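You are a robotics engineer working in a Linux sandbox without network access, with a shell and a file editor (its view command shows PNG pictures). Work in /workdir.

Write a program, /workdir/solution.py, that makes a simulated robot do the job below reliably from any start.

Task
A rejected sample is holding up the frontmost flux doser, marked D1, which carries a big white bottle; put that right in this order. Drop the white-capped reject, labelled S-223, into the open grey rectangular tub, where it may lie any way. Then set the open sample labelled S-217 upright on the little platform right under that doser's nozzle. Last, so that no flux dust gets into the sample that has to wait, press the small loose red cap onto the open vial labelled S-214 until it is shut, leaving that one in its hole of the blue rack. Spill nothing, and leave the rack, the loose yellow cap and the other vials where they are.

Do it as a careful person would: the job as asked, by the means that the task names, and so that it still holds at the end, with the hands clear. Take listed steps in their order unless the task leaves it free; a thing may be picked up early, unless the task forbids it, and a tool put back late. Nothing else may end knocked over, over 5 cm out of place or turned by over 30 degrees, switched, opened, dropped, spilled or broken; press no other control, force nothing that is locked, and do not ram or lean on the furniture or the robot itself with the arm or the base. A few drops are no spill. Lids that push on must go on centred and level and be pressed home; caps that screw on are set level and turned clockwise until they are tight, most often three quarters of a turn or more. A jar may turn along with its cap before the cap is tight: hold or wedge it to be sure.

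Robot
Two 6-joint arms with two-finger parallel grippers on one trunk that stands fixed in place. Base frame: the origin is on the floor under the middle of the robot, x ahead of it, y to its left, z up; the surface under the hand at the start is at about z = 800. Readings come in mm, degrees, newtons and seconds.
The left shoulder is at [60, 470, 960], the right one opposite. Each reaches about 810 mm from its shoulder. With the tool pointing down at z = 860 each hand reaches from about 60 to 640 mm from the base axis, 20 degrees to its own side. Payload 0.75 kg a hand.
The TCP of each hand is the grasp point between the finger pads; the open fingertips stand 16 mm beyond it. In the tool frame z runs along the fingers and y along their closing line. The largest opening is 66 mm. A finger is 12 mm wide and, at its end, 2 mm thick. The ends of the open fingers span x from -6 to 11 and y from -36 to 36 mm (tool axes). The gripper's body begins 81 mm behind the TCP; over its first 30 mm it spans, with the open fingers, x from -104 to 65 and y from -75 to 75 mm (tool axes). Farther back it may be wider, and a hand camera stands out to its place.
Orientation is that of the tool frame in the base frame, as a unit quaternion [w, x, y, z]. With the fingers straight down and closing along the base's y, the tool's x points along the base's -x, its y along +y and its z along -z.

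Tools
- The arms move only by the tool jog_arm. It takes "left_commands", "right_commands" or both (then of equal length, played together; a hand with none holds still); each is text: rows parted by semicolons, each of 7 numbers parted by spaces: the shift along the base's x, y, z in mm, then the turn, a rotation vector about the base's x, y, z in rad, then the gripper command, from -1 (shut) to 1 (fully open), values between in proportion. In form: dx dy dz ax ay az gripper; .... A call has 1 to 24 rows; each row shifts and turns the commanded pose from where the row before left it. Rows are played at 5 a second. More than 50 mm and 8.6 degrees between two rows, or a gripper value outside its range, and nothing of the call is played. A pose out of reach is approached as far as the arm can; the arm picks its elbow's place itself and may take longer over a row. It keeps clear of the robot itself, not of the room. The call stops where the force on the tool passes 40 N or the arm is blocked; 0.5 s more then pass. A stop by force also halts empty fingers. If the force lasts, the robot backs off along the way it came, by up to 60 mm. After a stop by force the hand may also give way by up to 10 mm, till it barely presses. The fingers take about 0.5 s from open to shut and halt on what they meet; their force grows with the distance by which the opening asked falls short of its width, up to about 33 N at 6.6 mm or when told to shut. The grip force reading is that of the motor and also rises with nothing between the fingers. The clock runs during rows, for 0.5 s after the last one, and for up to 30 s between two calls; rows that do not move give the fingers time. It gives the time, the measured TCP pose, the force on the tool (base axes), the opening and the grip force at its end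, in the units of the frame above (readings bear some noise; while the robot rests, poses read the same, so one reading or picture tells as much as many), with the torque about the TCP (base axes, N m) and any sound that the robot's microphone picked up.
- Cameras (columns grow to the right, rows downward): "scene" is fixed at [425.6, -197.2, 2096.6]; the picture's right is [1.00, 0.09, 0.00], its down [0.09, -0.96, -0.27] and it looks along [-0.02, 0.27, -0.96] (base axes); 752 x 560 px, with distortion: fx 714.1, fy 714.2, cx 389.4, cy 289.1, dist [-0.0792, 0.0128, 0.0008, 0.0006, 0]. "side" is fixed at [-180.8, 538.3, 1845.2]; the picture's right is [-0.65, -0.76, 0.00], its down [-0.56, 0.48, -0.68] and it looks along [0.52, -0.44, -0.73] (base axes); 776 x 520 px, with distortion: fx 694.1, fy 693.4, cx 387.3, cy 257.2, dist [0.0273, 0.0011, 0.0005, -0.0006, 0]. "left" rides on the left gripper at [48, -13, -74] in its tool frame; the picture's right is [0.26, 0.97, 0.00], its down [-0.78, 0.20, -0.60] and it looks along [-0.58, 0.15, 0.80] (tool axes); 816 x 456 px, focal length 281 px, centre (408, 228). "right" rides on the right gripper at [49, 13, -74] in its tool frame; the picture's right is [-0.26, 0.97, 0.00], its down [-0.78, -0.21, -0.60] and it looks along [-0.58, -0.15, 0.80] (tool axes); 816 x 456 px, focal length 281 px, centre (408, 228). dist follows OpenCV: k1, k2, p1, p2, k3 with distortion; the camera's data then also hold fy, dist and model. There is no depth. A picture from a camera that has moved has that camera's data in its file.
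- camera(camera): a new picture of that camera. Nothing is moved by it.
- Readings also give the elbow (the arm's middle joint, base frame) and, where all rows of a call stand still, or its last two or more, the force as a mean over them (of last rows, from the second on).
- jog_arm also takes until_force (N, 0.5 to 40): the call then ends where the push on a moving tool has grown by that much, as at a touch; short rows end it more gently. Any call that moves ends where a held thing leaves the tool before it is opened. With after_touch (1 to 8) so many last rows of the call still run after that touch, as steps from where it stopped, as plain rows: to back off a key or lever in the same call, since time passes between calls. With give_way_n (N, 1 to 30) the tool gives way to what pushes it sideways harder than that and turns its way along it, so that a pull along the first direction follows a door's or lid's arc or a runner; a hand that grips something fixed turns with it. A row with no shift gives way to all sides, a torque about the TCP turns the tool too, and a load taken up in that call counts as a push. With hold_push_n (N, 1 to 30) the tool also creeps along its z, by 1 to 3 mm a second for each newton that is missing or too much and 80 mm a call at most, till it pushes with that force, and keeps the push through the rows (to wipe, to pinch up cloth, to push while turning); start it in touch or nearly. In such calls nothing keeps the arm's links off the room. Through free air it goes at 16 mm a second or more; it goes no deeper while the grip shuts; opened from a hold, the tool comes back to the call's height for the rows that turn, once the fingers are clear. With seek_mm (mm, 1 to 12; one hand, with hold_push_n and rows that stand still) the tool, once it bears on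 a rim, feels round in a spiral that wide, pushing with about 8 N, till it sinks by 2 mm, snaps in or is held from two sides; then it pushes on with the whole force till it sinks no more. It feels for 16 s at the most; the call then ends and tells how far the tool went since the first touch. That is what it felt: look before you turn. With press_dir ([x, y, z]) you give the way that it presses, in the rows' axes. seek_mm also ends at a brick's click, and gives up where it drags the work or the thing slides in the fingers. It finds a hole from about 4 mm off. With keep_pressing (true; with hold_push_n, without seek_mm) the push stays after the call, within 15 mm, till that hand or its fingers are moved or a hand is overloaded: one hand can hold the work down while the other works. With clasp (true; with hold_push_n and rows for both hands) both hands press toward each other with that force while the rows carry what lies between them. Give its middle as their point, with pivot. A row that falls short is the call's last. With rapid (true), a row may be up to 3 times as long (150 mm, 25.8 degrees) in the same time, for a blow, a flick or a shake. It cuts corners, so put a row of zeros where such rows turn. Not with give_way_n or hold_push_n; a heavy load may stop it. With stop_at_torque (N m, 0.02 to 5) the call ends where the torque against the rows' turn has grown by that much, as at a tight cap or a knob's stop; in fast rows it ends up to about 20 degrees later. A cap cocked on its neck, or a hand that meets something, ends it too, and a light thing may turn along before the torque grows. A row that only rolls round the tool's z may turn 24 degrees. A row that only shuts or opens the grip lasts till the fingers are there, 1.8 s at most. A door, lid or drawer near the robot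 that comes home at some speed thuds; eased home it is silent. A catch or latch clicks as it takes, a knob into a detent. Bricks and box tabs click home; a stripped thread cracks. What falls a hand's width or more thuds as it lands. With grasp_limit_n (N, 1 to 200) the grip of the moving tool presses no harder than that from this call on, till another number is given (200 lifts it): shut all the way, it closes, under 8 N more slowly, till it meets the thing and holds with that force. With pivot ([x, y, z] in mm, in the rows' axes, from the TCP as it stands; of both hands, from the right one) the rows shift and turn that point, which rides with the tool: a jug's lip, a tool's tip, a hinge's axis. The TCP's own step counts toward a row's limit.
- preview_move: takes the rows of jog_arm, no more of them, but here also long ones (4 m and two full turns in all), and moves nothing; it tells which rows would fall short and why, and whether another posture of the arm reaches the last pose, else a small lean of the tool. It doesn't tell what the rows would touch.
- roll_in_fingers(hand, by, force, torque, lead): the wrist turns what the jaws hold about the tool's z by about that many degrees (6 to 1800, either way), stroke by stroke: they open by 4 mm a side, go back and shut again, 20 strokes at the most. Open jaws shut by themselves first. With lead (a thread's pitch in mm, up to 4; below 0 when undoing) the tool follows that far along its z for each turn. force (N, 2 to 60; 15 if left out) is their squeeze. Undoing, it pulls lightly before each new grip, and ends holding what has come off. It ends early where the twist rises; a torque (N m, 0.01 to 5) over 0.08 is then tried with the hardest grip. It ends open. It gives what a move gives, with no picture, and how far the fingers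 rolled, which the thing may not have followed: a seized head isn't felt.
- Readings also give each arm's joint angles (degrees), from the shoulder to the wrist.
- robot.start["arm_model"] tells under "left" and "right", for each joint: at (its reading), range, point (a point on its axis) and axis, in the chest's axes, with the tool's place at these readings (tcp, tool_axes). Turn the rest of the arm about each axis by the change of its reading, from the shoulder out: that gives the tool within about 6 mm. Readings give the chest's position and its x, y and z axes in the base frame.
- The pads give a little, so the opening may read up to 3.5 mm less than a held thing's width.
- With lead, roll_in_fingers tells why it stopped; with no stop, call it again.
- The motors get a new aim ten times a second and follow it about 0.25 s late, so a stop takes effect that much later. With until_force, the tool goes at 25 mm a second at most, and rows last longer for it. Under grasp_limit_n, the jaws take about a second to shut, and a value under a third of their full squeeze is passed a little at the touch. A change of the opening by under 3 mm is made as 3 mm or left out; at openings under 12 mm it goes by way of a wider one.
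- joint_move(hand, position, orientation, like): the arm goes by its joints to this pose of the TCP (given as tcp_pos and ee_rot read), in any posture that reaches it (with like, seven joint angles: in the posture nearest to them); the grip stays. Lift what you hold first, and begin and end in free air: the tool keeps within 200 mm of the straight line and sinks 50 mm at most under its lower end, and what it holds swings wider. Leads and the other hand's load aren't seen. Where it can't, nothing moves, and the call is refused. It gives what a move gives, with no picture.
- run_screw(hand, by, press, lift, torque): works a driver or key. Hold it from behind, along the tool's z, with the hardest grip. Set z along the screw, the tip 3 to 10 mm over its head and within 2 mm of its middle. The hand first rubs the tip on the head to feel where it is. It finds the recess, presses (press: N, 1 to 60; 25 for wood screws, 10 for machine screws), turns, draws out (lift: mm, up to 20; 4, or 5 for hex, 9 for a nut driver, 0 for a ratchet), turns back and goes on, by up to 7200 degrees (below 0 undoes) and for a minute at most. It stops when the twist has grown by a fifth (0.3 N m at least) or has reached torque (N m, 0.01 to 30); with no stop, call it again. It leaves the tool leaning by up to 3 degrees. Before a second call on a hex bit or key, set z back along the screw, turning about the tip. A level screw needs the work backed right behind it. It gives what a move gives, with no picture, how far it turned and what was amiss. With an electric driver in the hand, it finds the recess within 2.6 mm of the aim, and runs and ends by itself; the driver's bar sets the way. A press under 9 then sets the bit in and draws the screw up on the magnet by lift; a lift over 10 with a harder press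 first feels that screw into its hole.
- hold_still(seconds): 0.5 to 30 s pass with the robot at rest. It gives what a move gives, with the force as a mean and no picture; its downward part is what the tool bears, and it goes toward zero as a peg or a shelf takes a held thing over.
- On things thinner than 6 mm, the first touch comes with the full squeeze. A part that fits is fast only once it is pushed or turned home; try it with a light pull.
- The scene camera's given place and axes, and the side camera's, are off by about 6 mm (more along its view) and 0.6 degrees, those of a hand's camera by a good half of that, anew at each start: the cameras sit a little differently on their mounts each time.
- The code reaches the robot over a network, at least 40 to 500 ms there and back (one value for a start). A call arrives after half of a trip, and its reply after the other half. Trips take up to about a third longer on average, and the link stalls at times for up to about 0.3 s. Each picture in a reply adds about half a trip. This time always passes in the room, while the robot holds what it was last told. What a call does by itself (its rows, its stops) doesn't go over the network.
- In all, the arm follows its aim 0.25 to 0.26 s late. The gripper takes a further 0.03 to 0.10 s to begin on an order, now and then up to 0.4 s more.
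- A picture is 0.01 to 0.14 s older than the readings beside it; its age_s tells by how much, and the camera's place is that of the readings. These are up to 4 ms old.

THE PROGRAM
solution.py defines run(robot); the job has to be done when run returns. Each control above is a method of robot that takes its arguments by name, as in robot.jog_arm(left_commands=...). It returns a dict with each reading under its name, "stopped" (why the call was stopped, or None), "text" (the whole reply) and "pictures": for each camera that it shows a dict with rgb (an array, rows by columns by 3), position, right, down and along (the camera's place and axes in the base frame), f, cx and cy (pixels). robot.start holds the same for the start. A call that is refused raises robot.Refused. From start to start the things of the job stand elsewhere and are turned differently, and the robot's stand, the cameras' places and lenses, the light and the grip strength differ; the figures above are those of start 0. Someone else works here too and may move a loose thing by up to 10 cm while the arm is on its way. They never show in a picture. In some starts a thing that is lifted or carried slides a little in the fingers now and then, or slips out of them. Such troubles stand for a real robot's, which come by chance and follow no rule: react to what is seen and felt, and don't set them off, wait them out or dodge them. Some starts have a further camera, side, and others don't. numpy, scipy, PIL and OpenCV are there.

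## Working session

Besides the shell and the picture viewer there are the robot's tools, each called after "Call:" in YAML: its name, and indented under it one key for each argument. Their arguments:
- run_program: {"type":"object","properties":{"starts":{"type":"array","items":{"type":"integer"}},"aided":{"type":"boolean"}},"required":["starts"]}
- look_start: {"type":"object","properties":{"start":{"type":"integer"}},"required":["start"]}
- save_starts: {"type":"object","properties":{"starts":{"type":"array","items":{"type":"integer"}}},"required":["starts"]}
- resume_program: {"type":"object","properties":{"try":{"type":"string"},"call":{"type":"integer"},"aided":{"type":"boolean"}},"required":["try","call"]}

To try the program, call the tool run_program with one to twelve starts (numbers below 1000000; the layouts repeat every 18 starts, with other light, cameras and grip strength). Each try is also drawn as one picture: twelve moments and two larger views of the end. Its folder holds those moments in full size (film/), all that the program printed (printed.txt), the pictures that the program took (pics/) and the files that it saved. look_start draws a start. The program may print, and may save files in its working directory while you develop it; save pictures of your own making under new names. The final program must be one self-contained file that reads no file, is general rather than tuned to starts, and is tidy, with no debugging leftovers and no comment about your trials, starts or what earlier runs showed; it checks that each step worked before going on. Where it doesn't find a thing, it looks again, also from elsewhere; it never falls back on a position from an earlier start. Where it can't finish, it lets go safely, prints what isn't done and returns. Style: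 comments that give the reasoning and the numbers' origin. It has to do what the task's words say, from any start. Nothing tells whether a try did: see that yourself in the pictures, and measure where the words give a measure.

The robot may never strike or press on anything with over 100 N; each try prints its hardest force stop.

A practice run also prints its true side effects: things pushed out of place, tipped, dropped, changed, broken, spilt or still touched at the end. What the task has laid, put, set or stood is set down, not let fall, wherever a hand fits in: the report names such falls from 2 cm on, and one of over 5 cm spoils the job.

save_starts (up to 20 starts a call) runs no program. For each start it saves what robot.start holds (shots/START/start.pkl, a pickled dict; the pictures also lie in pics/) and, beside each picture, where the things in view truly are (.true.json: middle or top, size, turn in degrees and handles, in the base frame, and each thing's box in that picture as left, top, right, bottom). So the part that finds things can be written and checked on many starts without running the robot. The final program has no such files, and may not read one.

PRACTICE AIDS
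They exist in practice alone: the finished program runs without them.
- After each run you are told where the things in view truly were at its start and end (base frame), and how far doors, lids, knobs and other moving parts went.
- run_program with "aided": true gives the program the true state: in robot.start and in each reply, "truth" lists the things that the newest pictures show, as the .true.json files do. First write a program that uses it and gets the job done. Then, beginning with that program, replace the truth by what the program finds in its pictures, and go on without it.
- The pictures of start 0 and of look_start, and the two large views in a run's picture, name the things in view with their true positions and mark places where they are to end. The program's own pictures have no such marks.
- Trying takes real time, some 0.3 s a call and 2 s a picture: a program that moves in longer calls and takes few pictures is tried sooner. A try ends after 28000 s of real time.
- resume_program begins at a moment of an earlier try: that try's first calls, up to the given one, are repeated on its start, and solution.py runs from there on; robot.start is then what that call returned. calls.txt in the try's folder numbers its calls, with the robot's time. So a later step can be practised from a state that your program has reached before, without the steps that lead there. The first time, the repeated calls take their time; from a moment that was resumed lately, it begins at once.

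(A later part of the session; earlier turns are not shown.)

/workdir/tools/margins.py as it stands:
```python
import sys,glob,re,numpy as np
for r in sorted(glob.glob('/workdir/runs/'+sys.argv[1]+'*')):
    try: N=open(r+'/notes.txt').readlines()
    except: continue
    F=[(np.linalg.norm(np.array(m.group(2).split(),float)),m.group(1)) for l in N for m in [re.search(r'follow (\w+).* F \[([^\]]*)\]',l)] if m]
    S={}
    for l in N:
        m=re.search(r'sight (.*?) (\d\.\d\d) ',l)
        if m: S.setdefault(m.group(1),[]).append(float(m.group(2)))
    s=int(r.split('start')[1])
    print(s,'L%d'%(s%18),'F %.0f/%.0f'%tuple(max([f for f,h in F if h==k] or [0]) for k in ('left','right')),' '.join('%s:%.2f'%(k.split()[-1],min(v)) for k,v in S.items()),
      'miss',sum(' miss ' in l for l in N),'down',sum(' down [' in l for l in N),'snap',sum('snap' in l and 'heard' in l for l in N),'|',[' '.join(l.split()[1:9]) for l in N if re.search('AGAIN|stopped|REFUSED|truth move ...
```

```bash
cd /workdir && for d in runs/047_*; do echo "== $d"; grep -E "watch|AGAIN|cap in hand|cap lies|set down" $d/notes.txt | cut -c1-150; done; python3 tools/margins.py 047 | tail -30
```

```text
== runs/047_start18003
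181   cap in hand [ 2.9 -0.1 10.6] 0.93 [ 3.4 -0.3 10.7] F [-3.  -1.6 -0.6]
185   watch 0.85 slid -0.4 [0.1 0.4 0.1]
188   watch 0.81 slid 0.1 [-0.5  0.8 -0.5]
190   watch 0.82 slid 0.4 [-0.1  1.  -1.1]
193   watch 0.74 slid 0.4 [ 0.7  1.3 -1.5]
195   watch 0.90 slid 0.9 [ 0.9  0.3 -1.6]
246   cap lies 0.94 [-0.9  0.2  1. ] 
263   cap lies 0.92 [-0.3  0.3 -0.2] 
== runs/047_start201009
183   cap in hand [ 2.7 -0.  10.7] 0.93 [ 3.4 -0.3 10.7] F [ 0.7  0.7 -0.1]
187   watch 0.83 slid -0.7 [0.4 0.  0.6]
189   watch 0.82 slid -0.3 [ 0.3  0.9 -0.3]
192   watch 0.82 slid 0.2 [ 0.5  1.3 -1.2]
195   watch 0.72 slid 3.3 [ 1.7  2.8 -5.7]
195 set down [ 432.1 -253.6  818.9   70.    64.5]
207 AGAIN the red cap slides out of the fingers 50.40 56.40
239   cap in hand [ 3.8  0.  12.1] 0.94 [ 4.8 -0.3 12.4] F [ 6.1  2.5 -1. ]
243   watch 0.85 slid 0.8 [ 0.3  0.8 -1.4]
246   watch 0.94 slid 1.2 [ 1.6  1.2 -2.7]
262   cap lies 0.94 [-0.9  0.1  1.6] 
279   cap lies 0.94 [-0.9  0.5  0.5] 
== runs/047_start202019
157   cap in hand [ 2.7  0.  10.7] 0.95 [ 2.4 -0.1 11.3] F [ 2.8  2.2 -0.4]
161   watch 0.97 slid -0.2 [ 0.3 -0.1 -0. ]
164   watch 0.96 slid 0.5 [ 0.4 -0.  -0.8]
166   watch 0.96 slid 0.6 [ 0.3  0.  -0.8]
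192   cap lies 0.94 [0.6 0.  0.5] 
209   cap lies 0.92 [ 0.3  0.2 -1. ] 
== runs/047_start206041
161   cap in hand [ 3.   0.  10.9] 0.98 [ 3.3  0.  10.9] F [-0.5 -2.   0.1]
164   watch 0.97 slid -0.4 [ 0.5 -0.  -0.1]
166   watch 0.98 slid 0.3 [ 0.4 -0.  -0.7]
169   watch 0.92 slid 0.4 [ 0.7 -0.4 -0.8]
171   watch 0.94 slid 0.7 [ 0.2 -0.3 -0.7]
186   cap lies 0.96 [-1.2 -0.6  0.8] 
204   cap lies 0.90 [-1.2  0.7 -0.1] 
== runs/047_start208059
150   cap in hand [ 2.2 -0.  11. ] 0.93 [ 2.7 -0.2 10.8] F [2.3 2.7 0.3]
153   watch 0.94 slid 0.2 [-0.2 -0.2 -0. ]
155   watch 0.91 slid 0.1 [-0.  -0.1 -0. ]
157   watch 0.87 slid -0.1 [ 0.1  0.6 -0.3]
160   watch 0.81 slid 0.3 [ 1.   1.3 -1.6]
162   watch 0.90 slid -0.1 [ 1.6  1.2 -1.4]
164   watch 0.90 slid -0.1 [ 1.7  0.8 -1.3]
177   cap lies 0.98 [ 0.6 -0.1  0.7] 
192   cap lies 0.92 [ 1.1  0.2 -0.8] 
== runs/047_start313005
176   cap in hand [ 2.7 -0.  11.4] 0.93 [ 1.7 -0.4 11.7] F [6.  4.6 0. ]
180   watch 0.91 slid 1.9 [ 0.2  0.6 -2.4]
180 set down [ 357.5 -196.1  819.1   90.    64.6]
193 AGAIN the red cap slides out of the fingers 50.40 55.40
226   cap in hand [ 4.5 -0.1 11.8] 0.92 [ 4.8 -0.3 11.4] F [ 2.5  1.8 -1.1]
230   watch 0.88 slid -0.2 [-0.6 -0.   0.3]
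232   watch 0.93 slid 0.1 [-0.6  0.5 -0.3]
235   watch 0.85 slid 0.1 [-0.4  1.8 -1.2]
238   watch 0.94 slid 0.2 [ 0.6  1.3 -1.4]
269   cap lies 0.92 [-0.4 -0.   1. ] 
290   cap lies 0.90 [ 1.1 -0.4 -0.5] 
18003 L3 F 37/18 D1:0.46 tub:0.65 S-217:0.78 rack:0.83 cap:1.00 S-214:0.71 miss 3 down 3 snap 1 | []
201009 L3 F 36/27 D1:0.37 tub:0.75 S-217:0.75 rack:0.88 cap:0.98 S-214:0.72 miss 3 down 2 snap 1 | ['AGAIN the red cap slides out of the']
202019 L5 F 22/17 D1:0.55 tub:0.77 S-217:0.82 rack:1.00 cap:1.00 S-214:0.72 miss 3 down 2 snap 1 | []
206041 L13 F 31/17 D1:0.56 tub:0.85 S-217:0.57 rack:0.88 cap:0.90 S-214:0.71 miss 3 down 1 snap 1 | []
208059 L15 F 29/22 D1:0.55 tub:0.82 S-217:0.85 rack:0.85 cap:1.00 S-214:0.71 miss 5 down 1 snap 1 | []
313005 L3 F 40/25 D1:0.57 tub:0.70 S-217:0.71 rack:0.94 cap:0.98 S-214:0.65 miss 3 down 2 snap 1 | ['AGAIN the red cap slides out of the']
```

```bash
cd /workdir && sed -n 290,380p src/e_job.py
```

```text
        arm.travel(self.room, outside)
        if not self.stands_in_cup(self.fix_on_doser(0.4, True), white_cap_outline, height, 0.6):
            self.reject_is_out = True
            raise Again("S-223 does not stand under the nozzle")
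        arm.way_out = [outside]
        arm.slide(grasp)
        self.fix_on_doser(0.25, True, needed=False)
        arm.settle(1.5)
        arm.grasp("S-223", seat, 2 * VIAL_R, height)
        # The cup is 14.5 mm deep and the nozzle is 25 mm over the cap: the lift has to end in between,
        # at 19 mm. Its first stroke aims low, as the shoulder's friction can make it 7 mm longer.
        arm.way_out = [shifted(outside, UP * 19), shifted(grasp, UP * 19)]
        rest = 15.0
        for _ in range(4):
            arm.slide(shifted(arm.here, UP * rest), 6)
            picture = self.fix_on_doser(0.2, needed=False)
            share, top = locate(picture, white_cap_outline, arm.in_room(arm.held.top), 15)
            if share > 0.65:
                arm.held.foot = arm.in_hand(top) - arm.held.axis * height
            rest = SEAT_Z + 19 - arm.in_room(arm.held.foot)[2]
            note("  lifted", share, float(19 - rest), arm.held.foot, truly(arm, "rejected sample vial", seat))  # DBG
            if rest < 3:
                break
        arm.way_out = [shifted(arm.here, UP * rest - heading(azimuth) * 50)]
        self.back_out(arm)
        self.reject_is_out = True

    def take_standing_reject(self, top):
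        free, plan = max((self.vial_grasp("S-223", top, pitch, 25) for pitch in (SIDE_PITCH, 35, 45)),
                         key=lambda grasp: min(grasp[0], 15))
        note("fallen plan", free, plan[0])  # DBG
        if free < 3:
            raise Stuck("there is no room to take S-223 from the bench")
        self.take_vial("S-223", top, lambda eye: cap_outline(eye, "white"), plan)

    def take_lying_reject(self, top, axis):
        """Take it across its glass, with the fingertips 2 mm over the bench. It turns into line as they shut."""
        arm = self.left
        options = grid(bearing(axis) + grid(span(180, 180), span(15, 15)).sum(1), [90, 75, 60, 105], [36, 26, 46])
        plans = [[pose_of(at_height(top - axis * along, BENCH_Z + FINGERTIP[2] + up), azimuth, pitch)
                  for up in (2, 25, 70)] for azimuth, pitch, along in options]
        free, plan = arm.best(self.room, plans, ["bench", "S-223"], np.abs(options[:, 1] - 90) * 0.2, gap=48)
        note("fallen plan", free, plan[0])  # DBG
        if free < 3:
            raise Stuck("there is no room to take S-223 from the bench")
        arm.open(48, 1)
        arm.travel(self.room, plan[2])
        cap = top - axis * CAP_H / 2
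        shifts = [patch - cap for patch, size in self.look(arm).blobs("white", 0.6, cap[2])
                  if 18 < size < 45 and apart(patch, cap) < 40]
        note("  fallen shifts", shifts)  # DBG
        if not shifts:
            raise Again("S-223 is not seen where it lay")
        grasp, hover, view = shifted(plan, max(shifts, key=axis.dot))  # the label is white too, but lower down
        arm.way_out = [view]
        arm.slide(hover)
        arm.slide(grasp, 6, touch=True)
        arm.grasp("S-223", at_height(grasp, BENCH_Z), 2 * VIAL_R, 2 * CAP_R)
        del self.room.boxes["S-223"]
        self.back_out(arm)

    def drop_reject(self):
        """Let it go with its foot inside the opening, so that it cannot bounce off the rim."""
        arm, held = self.left, self.left.held
        outward = bearing(self.tub - arm.link.shoulder)
        azimuths, depth = outward + span(60, 10), 10
        if held.height < VIAL_H:  # held lying, it only fits in lengthwise, and could meet the rim
            azimuths, depth = self.tub_yaw + grid(span(360, 180), span(20, 20)).sum(1), -5
        options = grid(azimuths, [90, 80, 70, 60])

        def plan(azimuth, pitch):
            """A view with the tub beside the vial in the picture; over the opening; and down till
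            the vial's foot is inside. At a pitch of 40 the hand's camera stays over the rim."""
            return [aimed(self.tub, azimuth, pitch, [0, 85, 95])] + [
                aimed(self.tub + UP * up, azimuth, max(held.pitch, 40), held.foot) for up in (18, -depth)]

        awkward = (90 - options[:, 1]) * 0.2 + np.abs(options[:, 0] - outward - 30) * 0.05
        free, (view, hover, low) = arm.best(self.room, [plan(*o) for o in options], ["tub"], awkward, enough=40)
        note("tub plan", free, view)  # DBG
        if free < 0:
            raise Stuck("the tub is out of reach")
        arm.travel(self.room, view)
        self.sight(arm, lambda eye: tub_outline(eye, self.tub_yaw), self.tub, 0.5, "the tub")
        above = shifted(hover, UP * 30)
        arm.follow(np.r_[between(arm.here, above, 25, 6), eased(above, hover, 12)])
        arm.way_out = [above]
        # The hand now hides most of the tub from the fixed camera, but some of its rim shows, and
        # must not have moved. If the tub then turns out to stand where it stood, it was only hidden.
        shown = far_tub_outline(self.tub_yaw).scores(self.fixed_view(), self.tub[None], 2)[0]
        note("  peek", float(shown))  # DBG
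        if shown < 0.12 and apart(self.tub, self.hidden_tub) > 5:
```

View /workdir/runs/047_start313005/film.png

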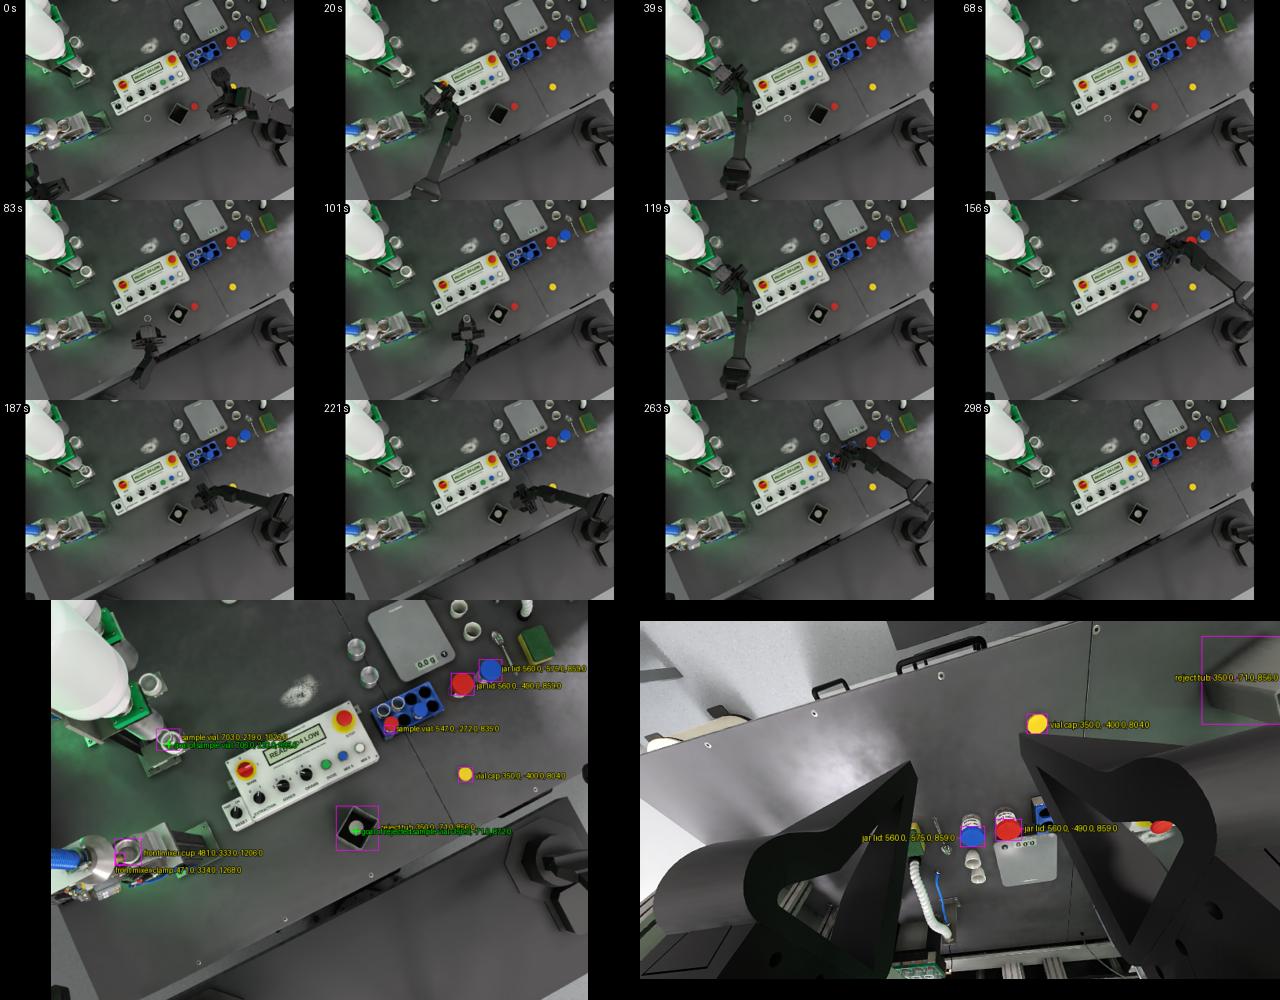

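```bash
cd /workdir && cat src/d_arm.py | sed -n 1,330p
```

```text
# ---------------------------------------------------------------------------
# The arms
# ---------------------------------------------------------------------------
# A pose is (x, y, z, azimuth, pitch) in mm and degrees: the TCP, the compass direction in
# which the fingers lean, and how far they point down. They always close on the level.
def pose_of(point, azimuth, pitch):
    return np.r_[point, azimuth, pitch].astype(float)


def shifted(pose, by):
    return pose + np.r_[by, 0, 0]


def tool_axes(pose):
    return about(2, np.radians(pose[..., 3])) @ about(1, np.radians(pose[..., 4] + 90))


def aimed(point, azimuth, pitch, held):
    """The pose that puts a place on the tool (held, in tool axes) at this point."""
    pose = pose_of(point, azimuth, pitch)
    return shifted(pose, -tool_axes(pose) @ held)


def between(a, b, mm, degrees):
    """Poses from just after a up to b, in steps no longer than these."""
    n = int(max(np.linalg.norm((b - a)[:3]) / mm, np.hypot(*(b - a)[3:]) / degrees)) + 1
    return a + (b - a) * np.arange(1, n + 1)[:, None] / n


def eased(a, b, mm):
    """Like between, with the last step split in three that get shorter."""
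    poses = np.r_[[a], between(a, b, mm, mm / 4)]
    return np.r_[poses[1:-1], b + (poses[-2] - b) * np.array([[0.4], [0.12], [0]])]


class Linkage:
    """One arm's geometry, taken from the robot's own arm model.

    Joints, in radians: base, shoulder, elbow, forearm roll, wrist pitch, wrist roll.
    """
    # Plans keep within these angles: 5 degrees or more inside the joints' ends, and 14 degrees
    # from a straight elbow or wrist, near which small moves of the tool need large ones of the joints.
    LOW, HIGH = np.radians([[-150, -80, 14, -170, 14, -170], [150, 78, 138, 170, 121, 170]])

    def __init__(self, start, hand):
        model = start["arm_model"][hand]
        points = np.array(model["point"], float)
        self.shoulder = np.array(start["chest position"]) + points[1]
        self.upper = np.linalg.norm(points[3] - points[1])
        self.fore = np.linalg.norm(points[5] - points[3])
        self.hand = np.linalg.norm(np.array(model["tcp"]) - points[5])

    def forward(self, q):
        """(elbow, wrist, TCP, tool axes) for joints q."""
        base = about(2, q[..., 0])
        elbow = self.shoulder + (base @ about(1, q[..., 1]))[..., 2] * self.upper
        forearm = base @ about(1, q[..., 1] + q[..., 2] - np.pi / 2)
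        wrist = elbow + forearm[..., 0] * self.fore
        axes = forearm @ about(0, q[..., 3]) @ about(1, q[..., 4]) @ about(0, q[..., 5]) @ about(1, np.pi / 2)
        return elbow, wrist, wrist + axes[..., 2] * self.hand, axes

    def inverse(self, tcp, axes):
        """Joints with the elbow up and the wrist bent forward; the elbow is straight beyond reach."""
        w = tcp - axes[..., 2] * self.hand - self.shoulder
        d = np.linalg.norm(w, axis=-1)
        a, b = self.upper, self.fore
        base = np.arctan2(w[..., 1], w[..., 0])
        shoulder = np.arccos(w[..., 2] / d) - np.arccos(np.clip((a * a + d * d - b * b) / (2 * a * d), -1, 1))
        elbow = np.pi - np.arccos(np.clip((a * a + b * b - d * d) / (2 * a * b), -1, 1))
        forearm = about(2, base) @ about(1, shoulder + elbow - np.pi / 2)
        m = np.swapaxes(forearm, -1, -2) @ axes @ about(1, -np.pi / 2)
        return np.stack([base, shoulder, elbow, np.arctan2(m[..., 1, 0], -m[..., 2, 0]),
                         np.arccos(np.clip(m[..., 0, 0], -1, 1)), np.arctan2(m[..., 0, 1], m[..., 0, 2])], -1)

    def levers(self, q):
        """The TCP's shift per radian of each joint, as columns."""
        return (self.forward(q + np.eye(6) * 1e-5)[2] - self.forward(q)[2]).T * 1e5

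    def torques(self, q, point, force):
        """The joints' torques (N m) that make the place `point` of the tool push with this force."""
        _, _, tcp, axes = self.forward(np.r_[[q], q + np.eye(6) * 1e-5])
        places = tcp + axes @ point
        return (places[1:] - places[0]) @ force * 100

    def slack(self, q):
        """Degrees left to the nearest of the joints' limits or, if they are fewer, the millimetres to
        spare over the trunk's plate (x under 88, z under 882), from which the robot keeps the wrist 55 mm."""
        over_trunk = np.linalg.norm(np.maximum(self.forward(q)[1][..., ::2] - [88, 882], 0), axis=-1) - 55
        return np.minimum(np.degrees(np.minimum(q - self.LOW, self.HIGH - q)).min(-1), over_trunk)


def hand_hull(gap):
    """Points on the hand's outside in tool axes: (body, fingers). The sizes are those of the
    robot's description, and for the parts behind it as measured in the fixed cameras."""
    rail = grid([-26, 30], span(75, 18.75), [-108, -76])
    wrist = grid([-25, 25], [-32, 0, 32], [-215, -190, -165, -140, -115])
    bracket = np.array([(x, y, z) for y in (-23, 0, 23)
                        for x, z in ((-88, -92), (-106, -112), (-106, -132), (-75, -150), (-55, -112))])
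    camera = grid([40, 65], [-26, 0, 26], [-95, -72])
    fingers = np.array([(x * side, (gap / 2 + y) * hand, z) for side in (-1, 1) for hand in (-1, 1)
                        for x, y, z in ((6, 2, 16), (11, 7, -6), (19, 15, -32), (28, 24, -58), (28, 0, -58))])
    return np.r_[rail, wrist, bracket, camera], fingers


class Room:
    """The obstacles, as upright boxes."""

    def __init__(self):
        self.boxes = {}

    def put_machine(self, machine):
        for name, (x0, x1, y0, y1, bottom, top) in FIXED_BOXES.items():
            middle = machine.to_world([(x0 + x1) / 2, (y0 + y1) / 2, 0])
            self.put(name, middle, machine.yaw, x1 - x0, y1 - y0, top, bottom)

    def put(self, name, middle, yaw, length, width, top, bottom=BENCH_Z):
        self.boxes[name] = (at_height(middle, (top + bottom) / 2), about(2, np.radians(yaw)),
                            np.array([length, width, top - bottom]) / 2)

    def distance(self, points, ignore=()):
        """From each point to the nearest box; below 0 inside one, and 120 at most."""
        nearest = np.full(points.shape[:-1], np.inf)
        flat = points.reshape(-1, 3)
        low, high = flat.min(0), flat.max(0)
        for name, (middle, turn, half) in self.boxes.items():
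            extent = np.abs(turn) @ half + 120  # farther boxes do not matter
            if name in ignore or (middle + extent < low).any() or (middle - extent > high).any():
                continue
            over = np.abs((points - middle) @ turn) - half
            outside = np.sqrt((np.maximum(over, 0) ** 2).sum(-1))
            nearest = np.minimum(nearest, outside + np.minimum(over.max(-1), 0))
        return np.minimum(nearest, 120)


    """Something is not as expected: back off, look round anew and try the step again."""


class Stuck(Exception):
    """A step cannot be done."""


class Held:
    """A round thing in the fingers: the middle of its underside and its axis, in tool axes."""

    def __init__(self, name, width, height, foot, axis):
        self.name, self.width, self.height, self.foot, self.axis = name, width, height, foot, axis

    @property
    def top(self):
        return self.foot + self.axis * self.height

    @property
    def pitch(self):
        """The tool's pitch at which the thing is upright."""
        return float(np.degrees(np.arctan2(-self.axis[2], -self.axis[0])))

    def upright(self, foot, azimuth):
        """The pose that stands the thing upright on this point."""
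        return aimed(foot, azimuth, self.pitch, self.foot)

    def seen(self, top, axis, eye):
        """Weigh a picture's measure of the top and the axis against what was known.

        A picture is good to 0.3 mm across the line of sight, but only to 3 mm along it and to
        2 degrees. A firm hold is good to 1 mm; what slides in it goes mostly along its upright axis.
        """
        sight = (top - eye) / np.linalg.norm(top - eye)
        shift, turn = top - self.top, Rotation.align_vectors([axis], [self.axis])[0]
        turned = turn.magnitude() > np.radians(4.5)
        doubt = np.eye(3) * (4 if turned else 1) ** 2 + np.outer(self.axis, self.axis) * 2 ** 2
        if np.linalg.norm(np.cross(shift, sight)) > 2.5:
            doubt += np.eye(3) * 1.5 ** 2 + np.outer(self.axis, self.axis) * 8 ** 2
        top = self.top + doubt @ np.linalg.solve(doubt + np.eye(3) * 0.3 ** 2 + np.outer(sight, sight) * 3 ** 2, shift)
        self.axis = (turn ** (1.0 if turned else 0.3)).apply(self.axis)
        self.foot = top - self.axis * self.height

    def hull(self):
        frame = np.array([np.cross(self.axis, [0, 1, 0]), (0, 1, 0), self.axis])
        return self.foot + grid([-CAP_R, CAP_R], [-CAP_R, CAP_R], np.linspace(0, self.height, 3)) @ frame


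class Arm:
    """One arm: where its hand truly is, which ways are free, and how to get it there despite its soft joints."""

    # The joints' friction leaves each joint behind its command. Rows: moving down (-) and up (+)
    # in angle; in degrees, as measured in slow steps. The shoulder's share when it lifts the arm
    # grows with the reach, and is added in lag().
    LAG = np.radians([[-0.05, 0.0, -0.6, -0.15, -0.25, 0.0], [0.15, -0.1, -0.1, 0.15, 0.1, 0.15]])
    LIFT_LAG = np.radians(0.0048)  # per mm of reach
    STIFFNESS = np.array([170, 170, 330, 100, 110, 100])  # N m per rad, from pushes on the bench
    # The readings' errors are followed by a Kalman filter. Its state: the six joints' offsets
    # (degrees), then a shift (mm) and a turn (degrees) for the rest, which is mostly the fixed
    # camera's error. These are their spreads before anything has been seen.
    FIRST_DOUBT = np.array([0.8, 0.6, 0.8, 2.4, 1.5, 2.2, 10, 10, 4, 0.3, 0.3, 0.5])
    OPEN = 66.0

    def __init__(self, robot, hand):
        self.robot, self.hand, self.other = robot, hand, None
        self.link = Linkage(robot.start, hand)
        self.errors, self.doubt = np.zeros(12), np.diag(self.FIRST_DOUBT ** 2)
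        self.learnt = np.zeros((2, 6))  # what this arm's lag has beyond LAG
        self.rising = np.ones(6, int)
        self.opening = self.OPEN
        self.held = None
        self.way_out = []  # poses that lead back into free air, the first one last
        self.mounts = []  # the camera's errors of place, as pictures of the fingers have shown them
        self.snapped = False
        self.read(robot.start)
        self.last_look = self.q
        self.command = self.q  # the joint angles that the robot aims at
        self.pose = pose_of(self.tcp, bearing(self.axes[:, 1]) - 90, 90)
        self.gauge_camera(robot.start["pictures"][hand])

    def read(self, reply):
        w, x, y, z = reply[self.hand + "_ee_rot"]
        self.read_tcp = np.array(reply[self.hand + "_tcp_pos"], float)
        self.read_axes = Rotation.from_quat([x, y, z, w]).as_matrix()
        self.q = self.link.inverse(self.read_tcp, self.read_axes)
        self.read_joints = list(reply[self.hand + "_joint angles"])
        self.gap = reply[self.hand + "_finger_gap"]
        self.force = np.array(reply[self.hand + "_wrist_force"], float)
        self.snapped |= any("heard" in line and "snap" in line for line in reply["text"].splitlines())
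        self.reply = reply  # DBG

    def true_pose(self, errors):
        """(TCP, tool axes) if the readings have these errors."""
        tcp, axes = self.link.forward(self.q + np.radians(errors[..., :6]))[2:]
        return tcp + errors[..., 6:9], Rotation.from_rotvec(errors[..., 9:], degrees=True).as_matrix() @ axes

    def joints(self, poses):
        """The joints' readings at which the tool truly has these poses."""
        turn = Rotation.from_rotvec(self.errors[9:], degrees=True).as_matrix()
        q = self.link.inverse(poses[..., :3] - self.errors[6:9], turn.T @ tool_axes(poses))
        return q - np.radians(self.errors[:6])

    @property
    def tcp(self):
        return self.true_pose(self.errors)[0]

    @property
    def axes(self):
        return self.true_pose(self.errors)[1]

    @property
    def here(self):
        """The pose that the hand is at."""
        azimuth = self.pose[3] + (bearing(self.axes[:, 1]) - 90 - self.pose[3] + 180) % 360 - 180
        fingers = self.axes[:, 2]
        return pose_of(self.tcp, azimuth, np.degrees(np.arctan2(-fingers[2], fingers @ heading(azimuth))))

    def in_room(self, place):
        return self.tcp + self.axes @ place

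    def in_hand(self, point):
        return self.axes.T @ (point - self.tcp)

    # --- seeing ---

    def slopes(self):
        """How the TCP (rows 0 to 2) and the tool's turn (rows 3 to 5) change with each of the errors."""
        tcp, axes = self.true_pose(self.errors + np.eye(12) * 1e-3)
        return np.c_[tcp - self.tcp, Rotation.from_matrix(axes @ self.axes.T).as_rotvec(degrees=True)].T * 1e3

    def believe(self, slopes, surprise, noise, gate=np.inf):
        """Take a measurement into the filter, unless it is more than `gate` spreads off."""
        inverse = np.linalg.inv(slopes @ self.doubt @ slopes.T + np.eye(3) * noise ** 2)
        if surprise @ inverse @ surprise > gate ** 2:
            return False
        gain = self.doubt @ slopes.T @ inverse
        self.errors, self.doubt = self.errors + gain @ surprise, self.doubt - gain @ slopes @ self.doubt
        return True

    def unsettle(self, mm, degrees):
        """Grow less sure of the hand's place and turn. Heights are known better than the rest."""
        self.doubt = self.doubt + np.diag(np.r_[np.zeros(6), mm, mm, 0.6 * mm, degrees, degrees, degrees] ** 2)

    def spread(self):
        """How far the TCP may be from where it is believed, in mm (one standard deviation)."""
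        slopes = self.slopes()[:3]
        return float(np.sqrt(np.linalg.eigvalsh(slopes @ self.doubt @ slopes.T).max()))

    def gauge_camera(self, data):
        """The camera sits some millimetres off its given place: the open fingers show how."""
        if self.gap > 45 and len(self.mounts) < 7:
            picture = Picture(data)
            picture.pos = self.read_axes.T @ (picture.pos - self.read_tcp)
            picture.axes = self.read_axes.T @ picture.axes
            share, offset = locate(picture, lambda eye: finger_outline(self.gap), np.zeros(3), 10)
            note("    fingers", self.hand, share, offset)  # DBG
            if share > 0.8:
                self.mounts.append(offset)

    def look(self, bench_yaw):
        """A picture from this hand, with the camera's true place and axes."""
        data = self.robot.camera(camera=self.hand)["pictures"][self.hand]
        self.gauge_camera(data)
        picture = Picture(data)
        # Joint offsets leave some 4 mm and a quarter of a degree unexplained after a long move.
        moved = min(np.degrees(np.linalg.norm(self.q - self.last_look)), 60)
        self.unsettle(0.5 + 0.06 * moved, 0.03 + 0.004 * moved)
        self.last_look = self.q
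        turn = picture.true_turn(bench_yaw)
        if turn is not None:
            surprise = Rotation.from_matrix(turn @ self.read_axes @ self.axes.T).as_rotvec(degrees=True)
            if not self.believe(self.slopes()[3:], surprise, 0.15, gate=5):
                note("    OUTLIER", surprise)  # DBG
                self.unsettle(0, 0.3)  # slanted edges can mislead; if it keeps coming, it is true
        mount = np.median(self.mounts, 0) if self.mounts else 0
        picture.pos = self.in_room(self.read_axes.T @ (picture.pos - self.read_tcp) - mount)
        picture.axes = self.axes @ self.read_axes.T @ picture.axes
        note("    turn", None if turn is None else surprise)  # DBG
        keep(picture, self, bench_yaw)  # DBG
        return picture

    def fix(self, picture, by):
        """The picture showed a thing of known place so far off: the hand is the other way."""
        eye, axes = self.in_hand(picture.pos), self.axes.T @ picture.axes
        self.believe(self.slopes()[:3], -by, 0.2)
        picture.pos, picture.axes = self.in_room(eye), self.axes @ axes
        note("    fix", by, "errors", self.errors)  # DBG

    # --- planning ---

    def clearance(self, room, poses, ignore=(), fingers=True, gap=None, leeway=0.0):
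        """For each pose, the least distance of arm, hand and load from the obstacles;
        under -50 where the pose lies beyond the arm's limits by more than the leeway."""
        q = self.joints(poses)
```

```bash
cd /workdir && cat src/d_arm.py | sed -n 330,580p
```

```text
        q = self.joints(poses)
        elbow, wrist = (p + self.errors[6:9] for p in self.link.forward(q + np.radians(self.errors[:6]))[:2])
        # Balls along the links: (share of the link, radius).
        upper, fore = np.array([(0.5, 30), (0.75, 30), (1, 52)]), np.array(
            [(0.15, 48), (0.3, 42), (0.45, 22), (0.6, 22), (0.72, 34), (0.86, 38), (1, 38)])
        balls = np.concatenate([a[..., None, :] + (b - a)[..., None, :] * parts[:, :1] for a, b, parts in
                                ((self.link.shoulder + 0 * elbow, elbow, upper), (elbow, wrist, fore))], -2)
        body, tips = hand_hull(max(self.gap, self.opening) if gap is None else gap)
        hull = np.vstack([body] + [tips] * fingers + ([self.held.hull()] if fingers and self.held else []))
        hull = poses[..., None, :3] + hull @ np.swapaxes(tool_axes(poses), -1, -2)
        radii = np.r_[upper[:, 1], fore[:, 1], np.zeros(hull.shape[-2])]
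        points = np.concatenate([balls, hull], -2)
        free = room.distance(points, ignore)
        if "bench" not in ignore:
            free = np.minimum(free, points[..., 2] - BENCH_Z)
        slack = self.link.slack(q) + leeway
        return np.where(slack < 0, slack - 50, (free - radii).min(-1))

    def best(self, room, plans, ignore=(), cost=0.0, enough=25.0, **hull):
        """(clearance, plan) of the best of these plans, each a list of poses. Clearance counts up to
        `enough`, and distance from the joints' limits up to 20 degrees; `cost` is taken off, in mm."""
        plans = np.array(plans)
        free = self.clearance(room, plans, ignore, **hull).min(1)
        slack = self.link.slack(self.joints(plans)).min(1)
        k = (np.minimum(free, enough) + 0.4 * np.minimum(slack, 20) - cost).argmax()
        return float(free[k]), plans[k]

    def route(self, room, goal, margin=40.0):
        """Corners of a short way to the goal that keeps the margin where it can."""
        start = self.here
        leeway = max(1 - self.link.slack(self.joints(start)), 0)  # the arm may stand beyond the limits of the plans
        ends = np.minimum(self.clearance(room, np.array([start, goal]), leeway=leeway), margin)

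        def cost(a, b):
            """A straight move's length in steps, and more where it passes closer than the margin."""
            poses = between(a, b, 15, 5)
            # Near either end no more room can be asked for than there is at that end.
            from_ends = np.linalg.norm(poses[:, None, :3] - [start[:3], goal[:3]], axis=2)
            wanted = np.minimum(margin, (ends - 2 + 0.25 * from_ends).min(1))
            free = self.clearance(room, poses, leeway=leeway)
            jumps = np.abs(np.diff(self.joints(np.r_[[a], poses]), axis=0)).max() > 0.6
            if jumps or (free < np.minimum(wanted, 12)).any() or (free < -50).any():
                return np.inf
            return len(poses) + (np.maximum(wanted - free, 0) ** 2).sum() / 25

        direct = cost(start, goal)
        if direct < len(between(start, goal, 15, 5)) + 2:
            return [goal]
        # Otherwise search a graph of free poses scattered round both ends, and above them.
        random = np.random.default_rng(0)
        nodes = start + (goal - start) * random.choice([0, 0, 0.25, 0.5, 0.75, 1, 1], (900, 1))
        size = random.uniform(0.1, 1, (900, 1))
        nodes += size * random.uniform([-220, -220, -30, -50, -25], [120, 220, 380, 50, 25], (900, 5))
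        if self.held:  # it keeps its lean
            nodes[:, 4] = np.clip(nodes[:, 4], *sorted((start[4], goal[4])))
        raised = [shifted(end, UP * h) for end in (start, goal) for h in (50, 100, 170)]
        nodes = np.r_[raised, nodes]
        nodes = np.r_[[start, goal], nodes[self.clearance(room, nodes) > 0.7 * margin][:130]]
        # Edges start at their bare length and are only checked once a shortest way uses them.
        steps = np.abs(nodes[:, None] - nodes)
        costs = np.maximum(np.linalg.norm(steps[..., :3], axis=2) / 15, np.hypot(steps[..., 3], steps[..., 4]) / 5)
        costs += np.maximum(np.abs(self.joints(nodes)[:, None] - self.joints(nodes)).max(2) - 3.3, 0) * 1e3 + 1
        checked = {}
        best = (direct, [goal])
        for _ in range(1500):
            before = dijkstra(costs, indices=0, return_predecessors=True)[1]
            way = [1]
            while way[0] > 0:
                way.insert(0, before[way[0]])
            if way[0] < 0:
                break
            edges = list(zip(way, way[1:]))
            if sum(costs[e] for e in edges) * 1.25 >= best[0]:
                break
            for i, j in edges:
                if (i, j) not in checked:
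                    checked[i, j] = costs[i, j] = cost(nodes[i], nodes[j]) + 1
            total = sum(costs[e] for e in edges)
            if total < best[0]:
                best = (total, list(nodes[way[1:]]))
        if not np.isfinite(best[0]):
            raise Stuck("the %s arm finds no free way" % self.hand)
        return best[1]

    # --- moving ---

    def lag(self, q, rising):
        """By how much each joint's command has to lead it, as it moves up (1) or down (0) in angle."""
        lag = (self.LAG + self.learnt)[rising, np.arange(6)]
        if not rising[1]:
            lag[1] -= self.LIFT_LAG * apart(self.link.forward(q)[2], self.link.shoulder)
        return lag

    def rows(self, commands):
        """These joint commands as rows of jog_arm, each with the command that it ends at."""
        rows, last = [], self.command
        for q in commands:
            (p0, p1), (r0, r1) = self.link.forward(np.array([last, q]))[2:]
            shift, turn = p1 - p0, Rotation.from_matrix(r1 @ r0.T).as_rotvec()
            n = int(max(np.linalg.norm(shift) / 48, np.linalg.norm(turn) / 0.145)) + 1  # the limits of a row
            text = " ".join("%.5f" % v for v in (*shift / n, *turn / n, 2 * self.opening / self.OPEN - 1))
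            rows += [(text, last + (q - last) * (k + 1) / n) for k in range(n)]
            last = q
        return rows

    def anchor(self):
        """Make the robot's command known. Rows only shift it, and at the start and after a stop it
        lies up to a centimetre from the readings; a joint move to the present pose pins it."""
        self.command = self.q + self.resting(self.q)
        tcp, axes = self.link.forward(self.command)[2:]
        x, y, z, w = Rotation.from_matrix(axes).as_quat().tolist()
        try:
            self.read(self.robot.joint_move(hand=self.hand, position=tcp.tolist(), orientation=[w, x, y, z],
                                            like=self.read_joints))
        except self.robot.Refused:
            note("REFUSED anchor")  # DBG
            pass  # then the offset is learnt along with the lag

    def send(self, commands):
        """Play these joint commands. Returns why the robot stopped early, or None."""
        rows = self.rows(commands)
        for k in range(0, len(rows), 24):
            call = rows[k:k + 24]
            reply = self.robot.jog_arm(**{self.hand + "_commands": ";".join(text for text, _ in call)})
            self.read(reply)
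            self.command = call[-1][1]
            trace(self, reply)  # DBG
            if reply["stopped"] or "out of reach" in reply["text"]:
                note("stopped", reply["stopped"], [l for l in reply["text"].splitlines() if "reach" in l])  # DBG
                self.other.read(reply)
                self.other.anchor()  # a stop resets the commands of both arms
                self.anchor()
                return reply["stopped"] or "out of reach"
        return None

    def resting(self, q):
        """The lag in the middle of the friction's band, where the joints do not creep."""
        return (self.lag(q, np.zeros(6, int)) + self.lag(q, np.ones(6, int))) / 2

    def drive(self, path, learn=True):
        """Go through these joint angles with each joint's command led by its lag."""
        commands, last, rising = [], self.q, self.rising
        command, since = self.command, self.q  # since: where each joint last turned back
        for q in np.clip(path, self.link.LOW - 0.05, self.link.HIGH + 0.05):  # never to the joints' very ends
            moves = np.abs(q - last) > 0.0004
            now = np.where(moves, q > last, rising).astype(int)
            since = np.where(now != rising, last, since)
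            if moves[1] and abs((last + self.lag(last, now) - command)[1]) > 0.012:
                # Take up the shoulder's wide band before the other joints set off.
                band = np.eye(6)[1] * (last + self.lag(last, now) - command)
                commands += [command + band * share for share in (0.65, 0.9)]
            rising, last = now, np.where(moves, q, last)
            command = np.where(moves, q + self.lag(q, rising), command)
            commands.append(command)
        self.rising = rising
        stopped = self.send(commands + [command, command])  # the arm follows late, and swings in
        if learn and not stopped:
            self.learnt[rising, np.arange(6)] += 0.6 * np.where(np.abs(last - since) > 0.0004, last - self.q, 0)
            self.learnt = np.clip(self.learnt, -0.025, 0.025)
        return stopped

    def follow(self, poses, touch=False):
        """Go through these poses. Unless a touch is intended, a stop means that something is amiss."""
        self.pose = np.array(poses[-1], float)
        stopped = self.drive(self.joints(np.asarray(poses)), learn=not touch)
        note("    follow", self.hand, self.pose, "err", self.tcp - self.pose[:3], "F", self.force, "gap", self.gap)  # DBG
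        self.check_hold()
        if stopped and not touch:
            raise Again(stopped)

    def slide(self, goal, step=12.0, touch=False):
        """A straight move that slows down at its end."""
        self.follow(eased(self.here, goal, step), touch)

    def settle(self, tolerance=1.0, rise=0.0, tries=8):
        """Close in on the present pose, on the level to the tolerance and in height to twice that.

        In small steps the joints stick and then jump by half a degree, but after a run-up of a
        degree or so they land within about 0.5 mm of where they did before. So the three large
        joints repeat the same run-up with a corrected aim, while the wrist stays as it is.
        """
        inward = heading(bearing(self.link.shoulder - self.tcp))
        run_up = inward * 9 + np.cross(UP, inward) * 7 + UP * rise
        for left in range(tries, -1, -1):
            miss = self.pose[:3] - self.tcp
            near = max(np.hypot(miss[0], miss[1]), abs(miss[2]) / 2) < tolerance
            if near or not left:
                return near
            way = miss + run_up * np.array([[0.5], [1], [1], [0.7], [0.45], [0.25], [0.12], [0.04], [0]])
            steps = np.linalg.solve(self.link.levers(self.q)[:, :3], way.T).T
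            stopped = self.drive(self.q + np.pad(steps, ((0, 0), (0, 3))))
            if stopped:
                raise Again(stopped)
            note("      trim", 3, "err", self.tcp - self.pose[:3])  # DBG

    def travel(self, room, goal, step=30.0):
        """Go round the obstacles, at 150 mm a second."""
        poses, last = [], self.here
        for corner in self.route(room, goal):
            poses += list(eased(last, corner, step))  # slowing down keeps the corner sharp
            last = corner
        self.follow(poses)

    def relax(self):
        """Take off what the command presses beyond a touch; the joints' friction keeps the hand there."""
        self.send([self.q + self.resting(self.q)] * 2)

    def unload(self):
        """Like relax, but with the three bending joints near the end of their friction's band at
        which they would lift the hand, so that it rests with next to no weight."""
        lifting = self.lag(self.q, np.zeros(6, int)) * [0, 1, 1, 0, 1, 0]
        self.send([self.q + 0.3 * self.resting(self.q) + 0.7 * lifting] * 2)

    def press(self, place, most):
        """Push this place of the tool straight down, harder step by step, till something snaps,
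        the force reads `most` or what is pushed gives way.

        The joints give like springs, the wrist most, so a command that just lies lower would also
        skid sideways. Each joint is led by the torque that the push asks of it instead.
        """
        base, spot, sideways = self.q + self.resting(self.q), self.in_room(place), np.zeros(3)
        for newtons in range(10, 57, 4):
            lead = self.link.torques(self.q, place, sideways - UP * newtons) / self.STIFFNESS
            stopped = self.send([base + lead] * 2)
            sideways -= 0.8 * at_height(self.in_room(place) - spot, 0)  # newtons per mm of drift
            note("    press", newtons, "F", self.force, "drift", self.in_room(place) - spot, self.snapped, truly(self, "vial cap", spot))  # DBG
            if self.snapped or stopped or self.force[2] > most or self.in_room(place)[2] < spot[2] - 6:
                break
        self.relax()

    def open(self, opening, rows=3):
        self.opening, self.held = opening, None
        self.send([self.command] * rows)

    def grasp(self, name, foot, width, height):
        """Shut the fingers on an upright round thing that stands on this point; they centre it."""
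        held = Held(name, width, height, self.in_hand(foot) * [1, 0, 1], self.axes.T @ UP)
        self.open(width + 8, 2)  # first most of the way, so that they do not knock it
        self.open(0, 4)
        self.held = held
        self.check_hold()

    def check_hold(self):
        """The fingers must stand apart by the held thing's width; their pads give by up to 3.5 mm."""
        if self.held and not -5 < self.gap - self.held.width < 2:
            name = self.held.name
            self.open(self.held.width + 20)
            raise Again("%s is not in the fingers" % name)
```

```bash
cd /workdir && cat src/a_geom.py && cat src/z_debug.py && cat tools/build.py
```

```text
"""Clear flux doser D1: drop reject S-223 into the tub, stand S-217 under the nozzle, shut S-214.

The left arm does the first two steps and the right arm the third.

The fixed cameras place the things to a centimetre or two, and the arms' readings are off by as
much, while the doser's cup leaves 3 mm of play and the cap 2 mm. So the fixed cameras only tell
where to go. There, the hand's own camera fits the outline of the thing at hand to its picture, and
a Kalman filter turns each fit into a correction of the arm's readings. Every move is planned
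against a model of the machine, which is placed by the coloured marks on its control panel.

A step that meets something unexpected (a thing moved, slipped or askew) raises Again: the hand
backs out, the bench is looked over anew and the step goes on from what is found.

Units are mm, degrees and newtons in the robot's base frame, unless a comment says otherwise.
"""
import numpy as np
import cv2
from scipy.sparse.csgraph import dijkstra
from scipy.spatial.transform import Rotation

# ---------------------------------------------------------------------------
# Sizes of the things, as measured in close pictures. Names in _Z, _TOP and _TIP are above the floor.
# ---------------------------------------------------------------------------
BENCH_Z = 800.0
VIAL_R, VIAL_H = 15.5, 62.0
CAP_R, CAP_H, CAP_LID = 18.3, 7.8, 2.6  # lid: how far a shut cap's top lies over the vial's rim
TUB_L, TUB_W, TUB_H = 85.0, 70.0, 112.0
RACK_L, RACK_W, RACK_H, RACK_PITCH, RACK_FLOOR = 174.0, 86.0, 43.0, 42.0, 4.0
SEAT_Z, CUP_TOP, NOZZLE_TIP = 995.0, 1009.5, 1084.4  # a vial stands in a cup on the doser's platform

UP = np.array([0.0, 0.0, 1.0])


def about(axis, angle):
    """Rotation matrices about x, y or z (0, 1, 2) for one angle or an array of angles."""
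    angle = np.asarray(angle, float)
    i, j = (axis + 1) % 3, (axis + 2) % 3
    m = np.zeros(angle.shape + (3, 3))
    m[..., axis, axis] = 1
    m[..., i, i] = m[..., j, j] = np.cos(angle)
    m[..., j, i] = np.sin(angle)
    m[..., i, j] = -np.sin(angle)
    return m


def heading(degrees):
    """The level unit vector of that compass direction (0 is ahead, 90 is left)."""
    a = np.radians(degrees)
    return np.stack([np.cos(a), np.sin(a), np.zeros_like(a)], -1)


def bearing(vector):
    return float(np.degrees(np.arctan2(vector[1], vector[0])))


def at_height(point, z):
    return np.array([point[0], point[1], z], float)


def apart(a, b):
    """Distance on the level."""
    return float(np.hypot(a[0] - b[0], a[1] - b[1]))


def grid(*axes):
    """All combinations of these values, one to a row."""
    return np.stack(np.meshgrid(*axes, indexing="ij"), -1).reshape(-1, len(axes)).astype(float)


def span(half, step):
    """The multiples of step from -half to half."""
    n = int(half / step)
    return np.arange(-n, n + 1) * float(step)


import pickle, sys
np.set_printoptions(precision=1, suppress=True, linewidth=220)
_n = [0, 0.0, {}, 0]
def note(*a):
    with open('notes.txt', 'a') as f:
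        print("%3.0f" % _n[1], *[("%.2f" % x) if isinstance(x, float) else x for x in a], file=f)
def keep(p, arm=None, yaw=None):
    _n[0] += 1
    f = sys._getframe(1); names = []
    while f and len(names) < 8:
        names.append(f.f_code.co_name); f = f.f_back
    tag = [n for n in names if n not in ('look', 'fix_on_doser', 'views', 'sight', 'foot_from_seat')][0]
    d = dict(jpg=cv2.imencode('.png', p.rgb)[1], position=p.pos, right=p.axes[:, 0], down=p.axes[:, 1], along=p.axes[:, 2], f=p.focal[0], fy=p.focal[1], cx=p.centre[0], cy=p.centre[1], dist=p.dist, yaw=yaw)
    if arm is not None: d.update(tcp=arm.tcp, axes=arm.axes, gap=arm.gap, errors=arm.errors, q=arm.q, held=arm.held and (arm.held.foot, arm.held.axis), hand=arm.hand, pose=arm.pose, truth=arm.reply.get('truth'))
    pickle.dump(d, open('k%03d_%s.pkl' % (_n[0], tag), 'wb'))
    note('  picture', _n[0], tag)
def truly(arm, name, near):
    T = [t for t in arm.reply.get('truth') or [] if t['name'] == name]
    if T:
        t = min(T, key=lambda t: apart(t['centre'], near))
        return name, t['centre'], t['tilt']
    return ''
def trace(arm, reply):
    _n[1] = reply['time_s']; _n[3] += 1
    for l in reply['text'].splitlines():
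        if 'heard' in l: note('  !!', l)
    for t in reply.get('truth') or []:
        if t['name'] in ('reject tub', 'small vial rack', 'rejected sample vial'):
            old = _n[2].get(t['name'])
            if old is not None and np.linalg.norm(np.subtract(old, t['centre'])) > 3 and not (t['name'][:8] == 'rejected' and arm.opening == 0): note('  truth moved', t['name'], old, t['centre'], t['tilt'])
            _n[2][t['name']] = t['centre']
import glob,sys,re
final='final' in sys.argv
fs=sorted(glob.glob('/workdir/src/[a-y]_*.py'))+([] if final else sorted(glob.glob('/workdir/src/z_*.py')))
t=''.join(open(f).read() for f in fs)
if final: t=''.join(l for l in t.splitlines(True) if '# DBG' not in l)
open('/workdir/solution.py','w').write(t)
```

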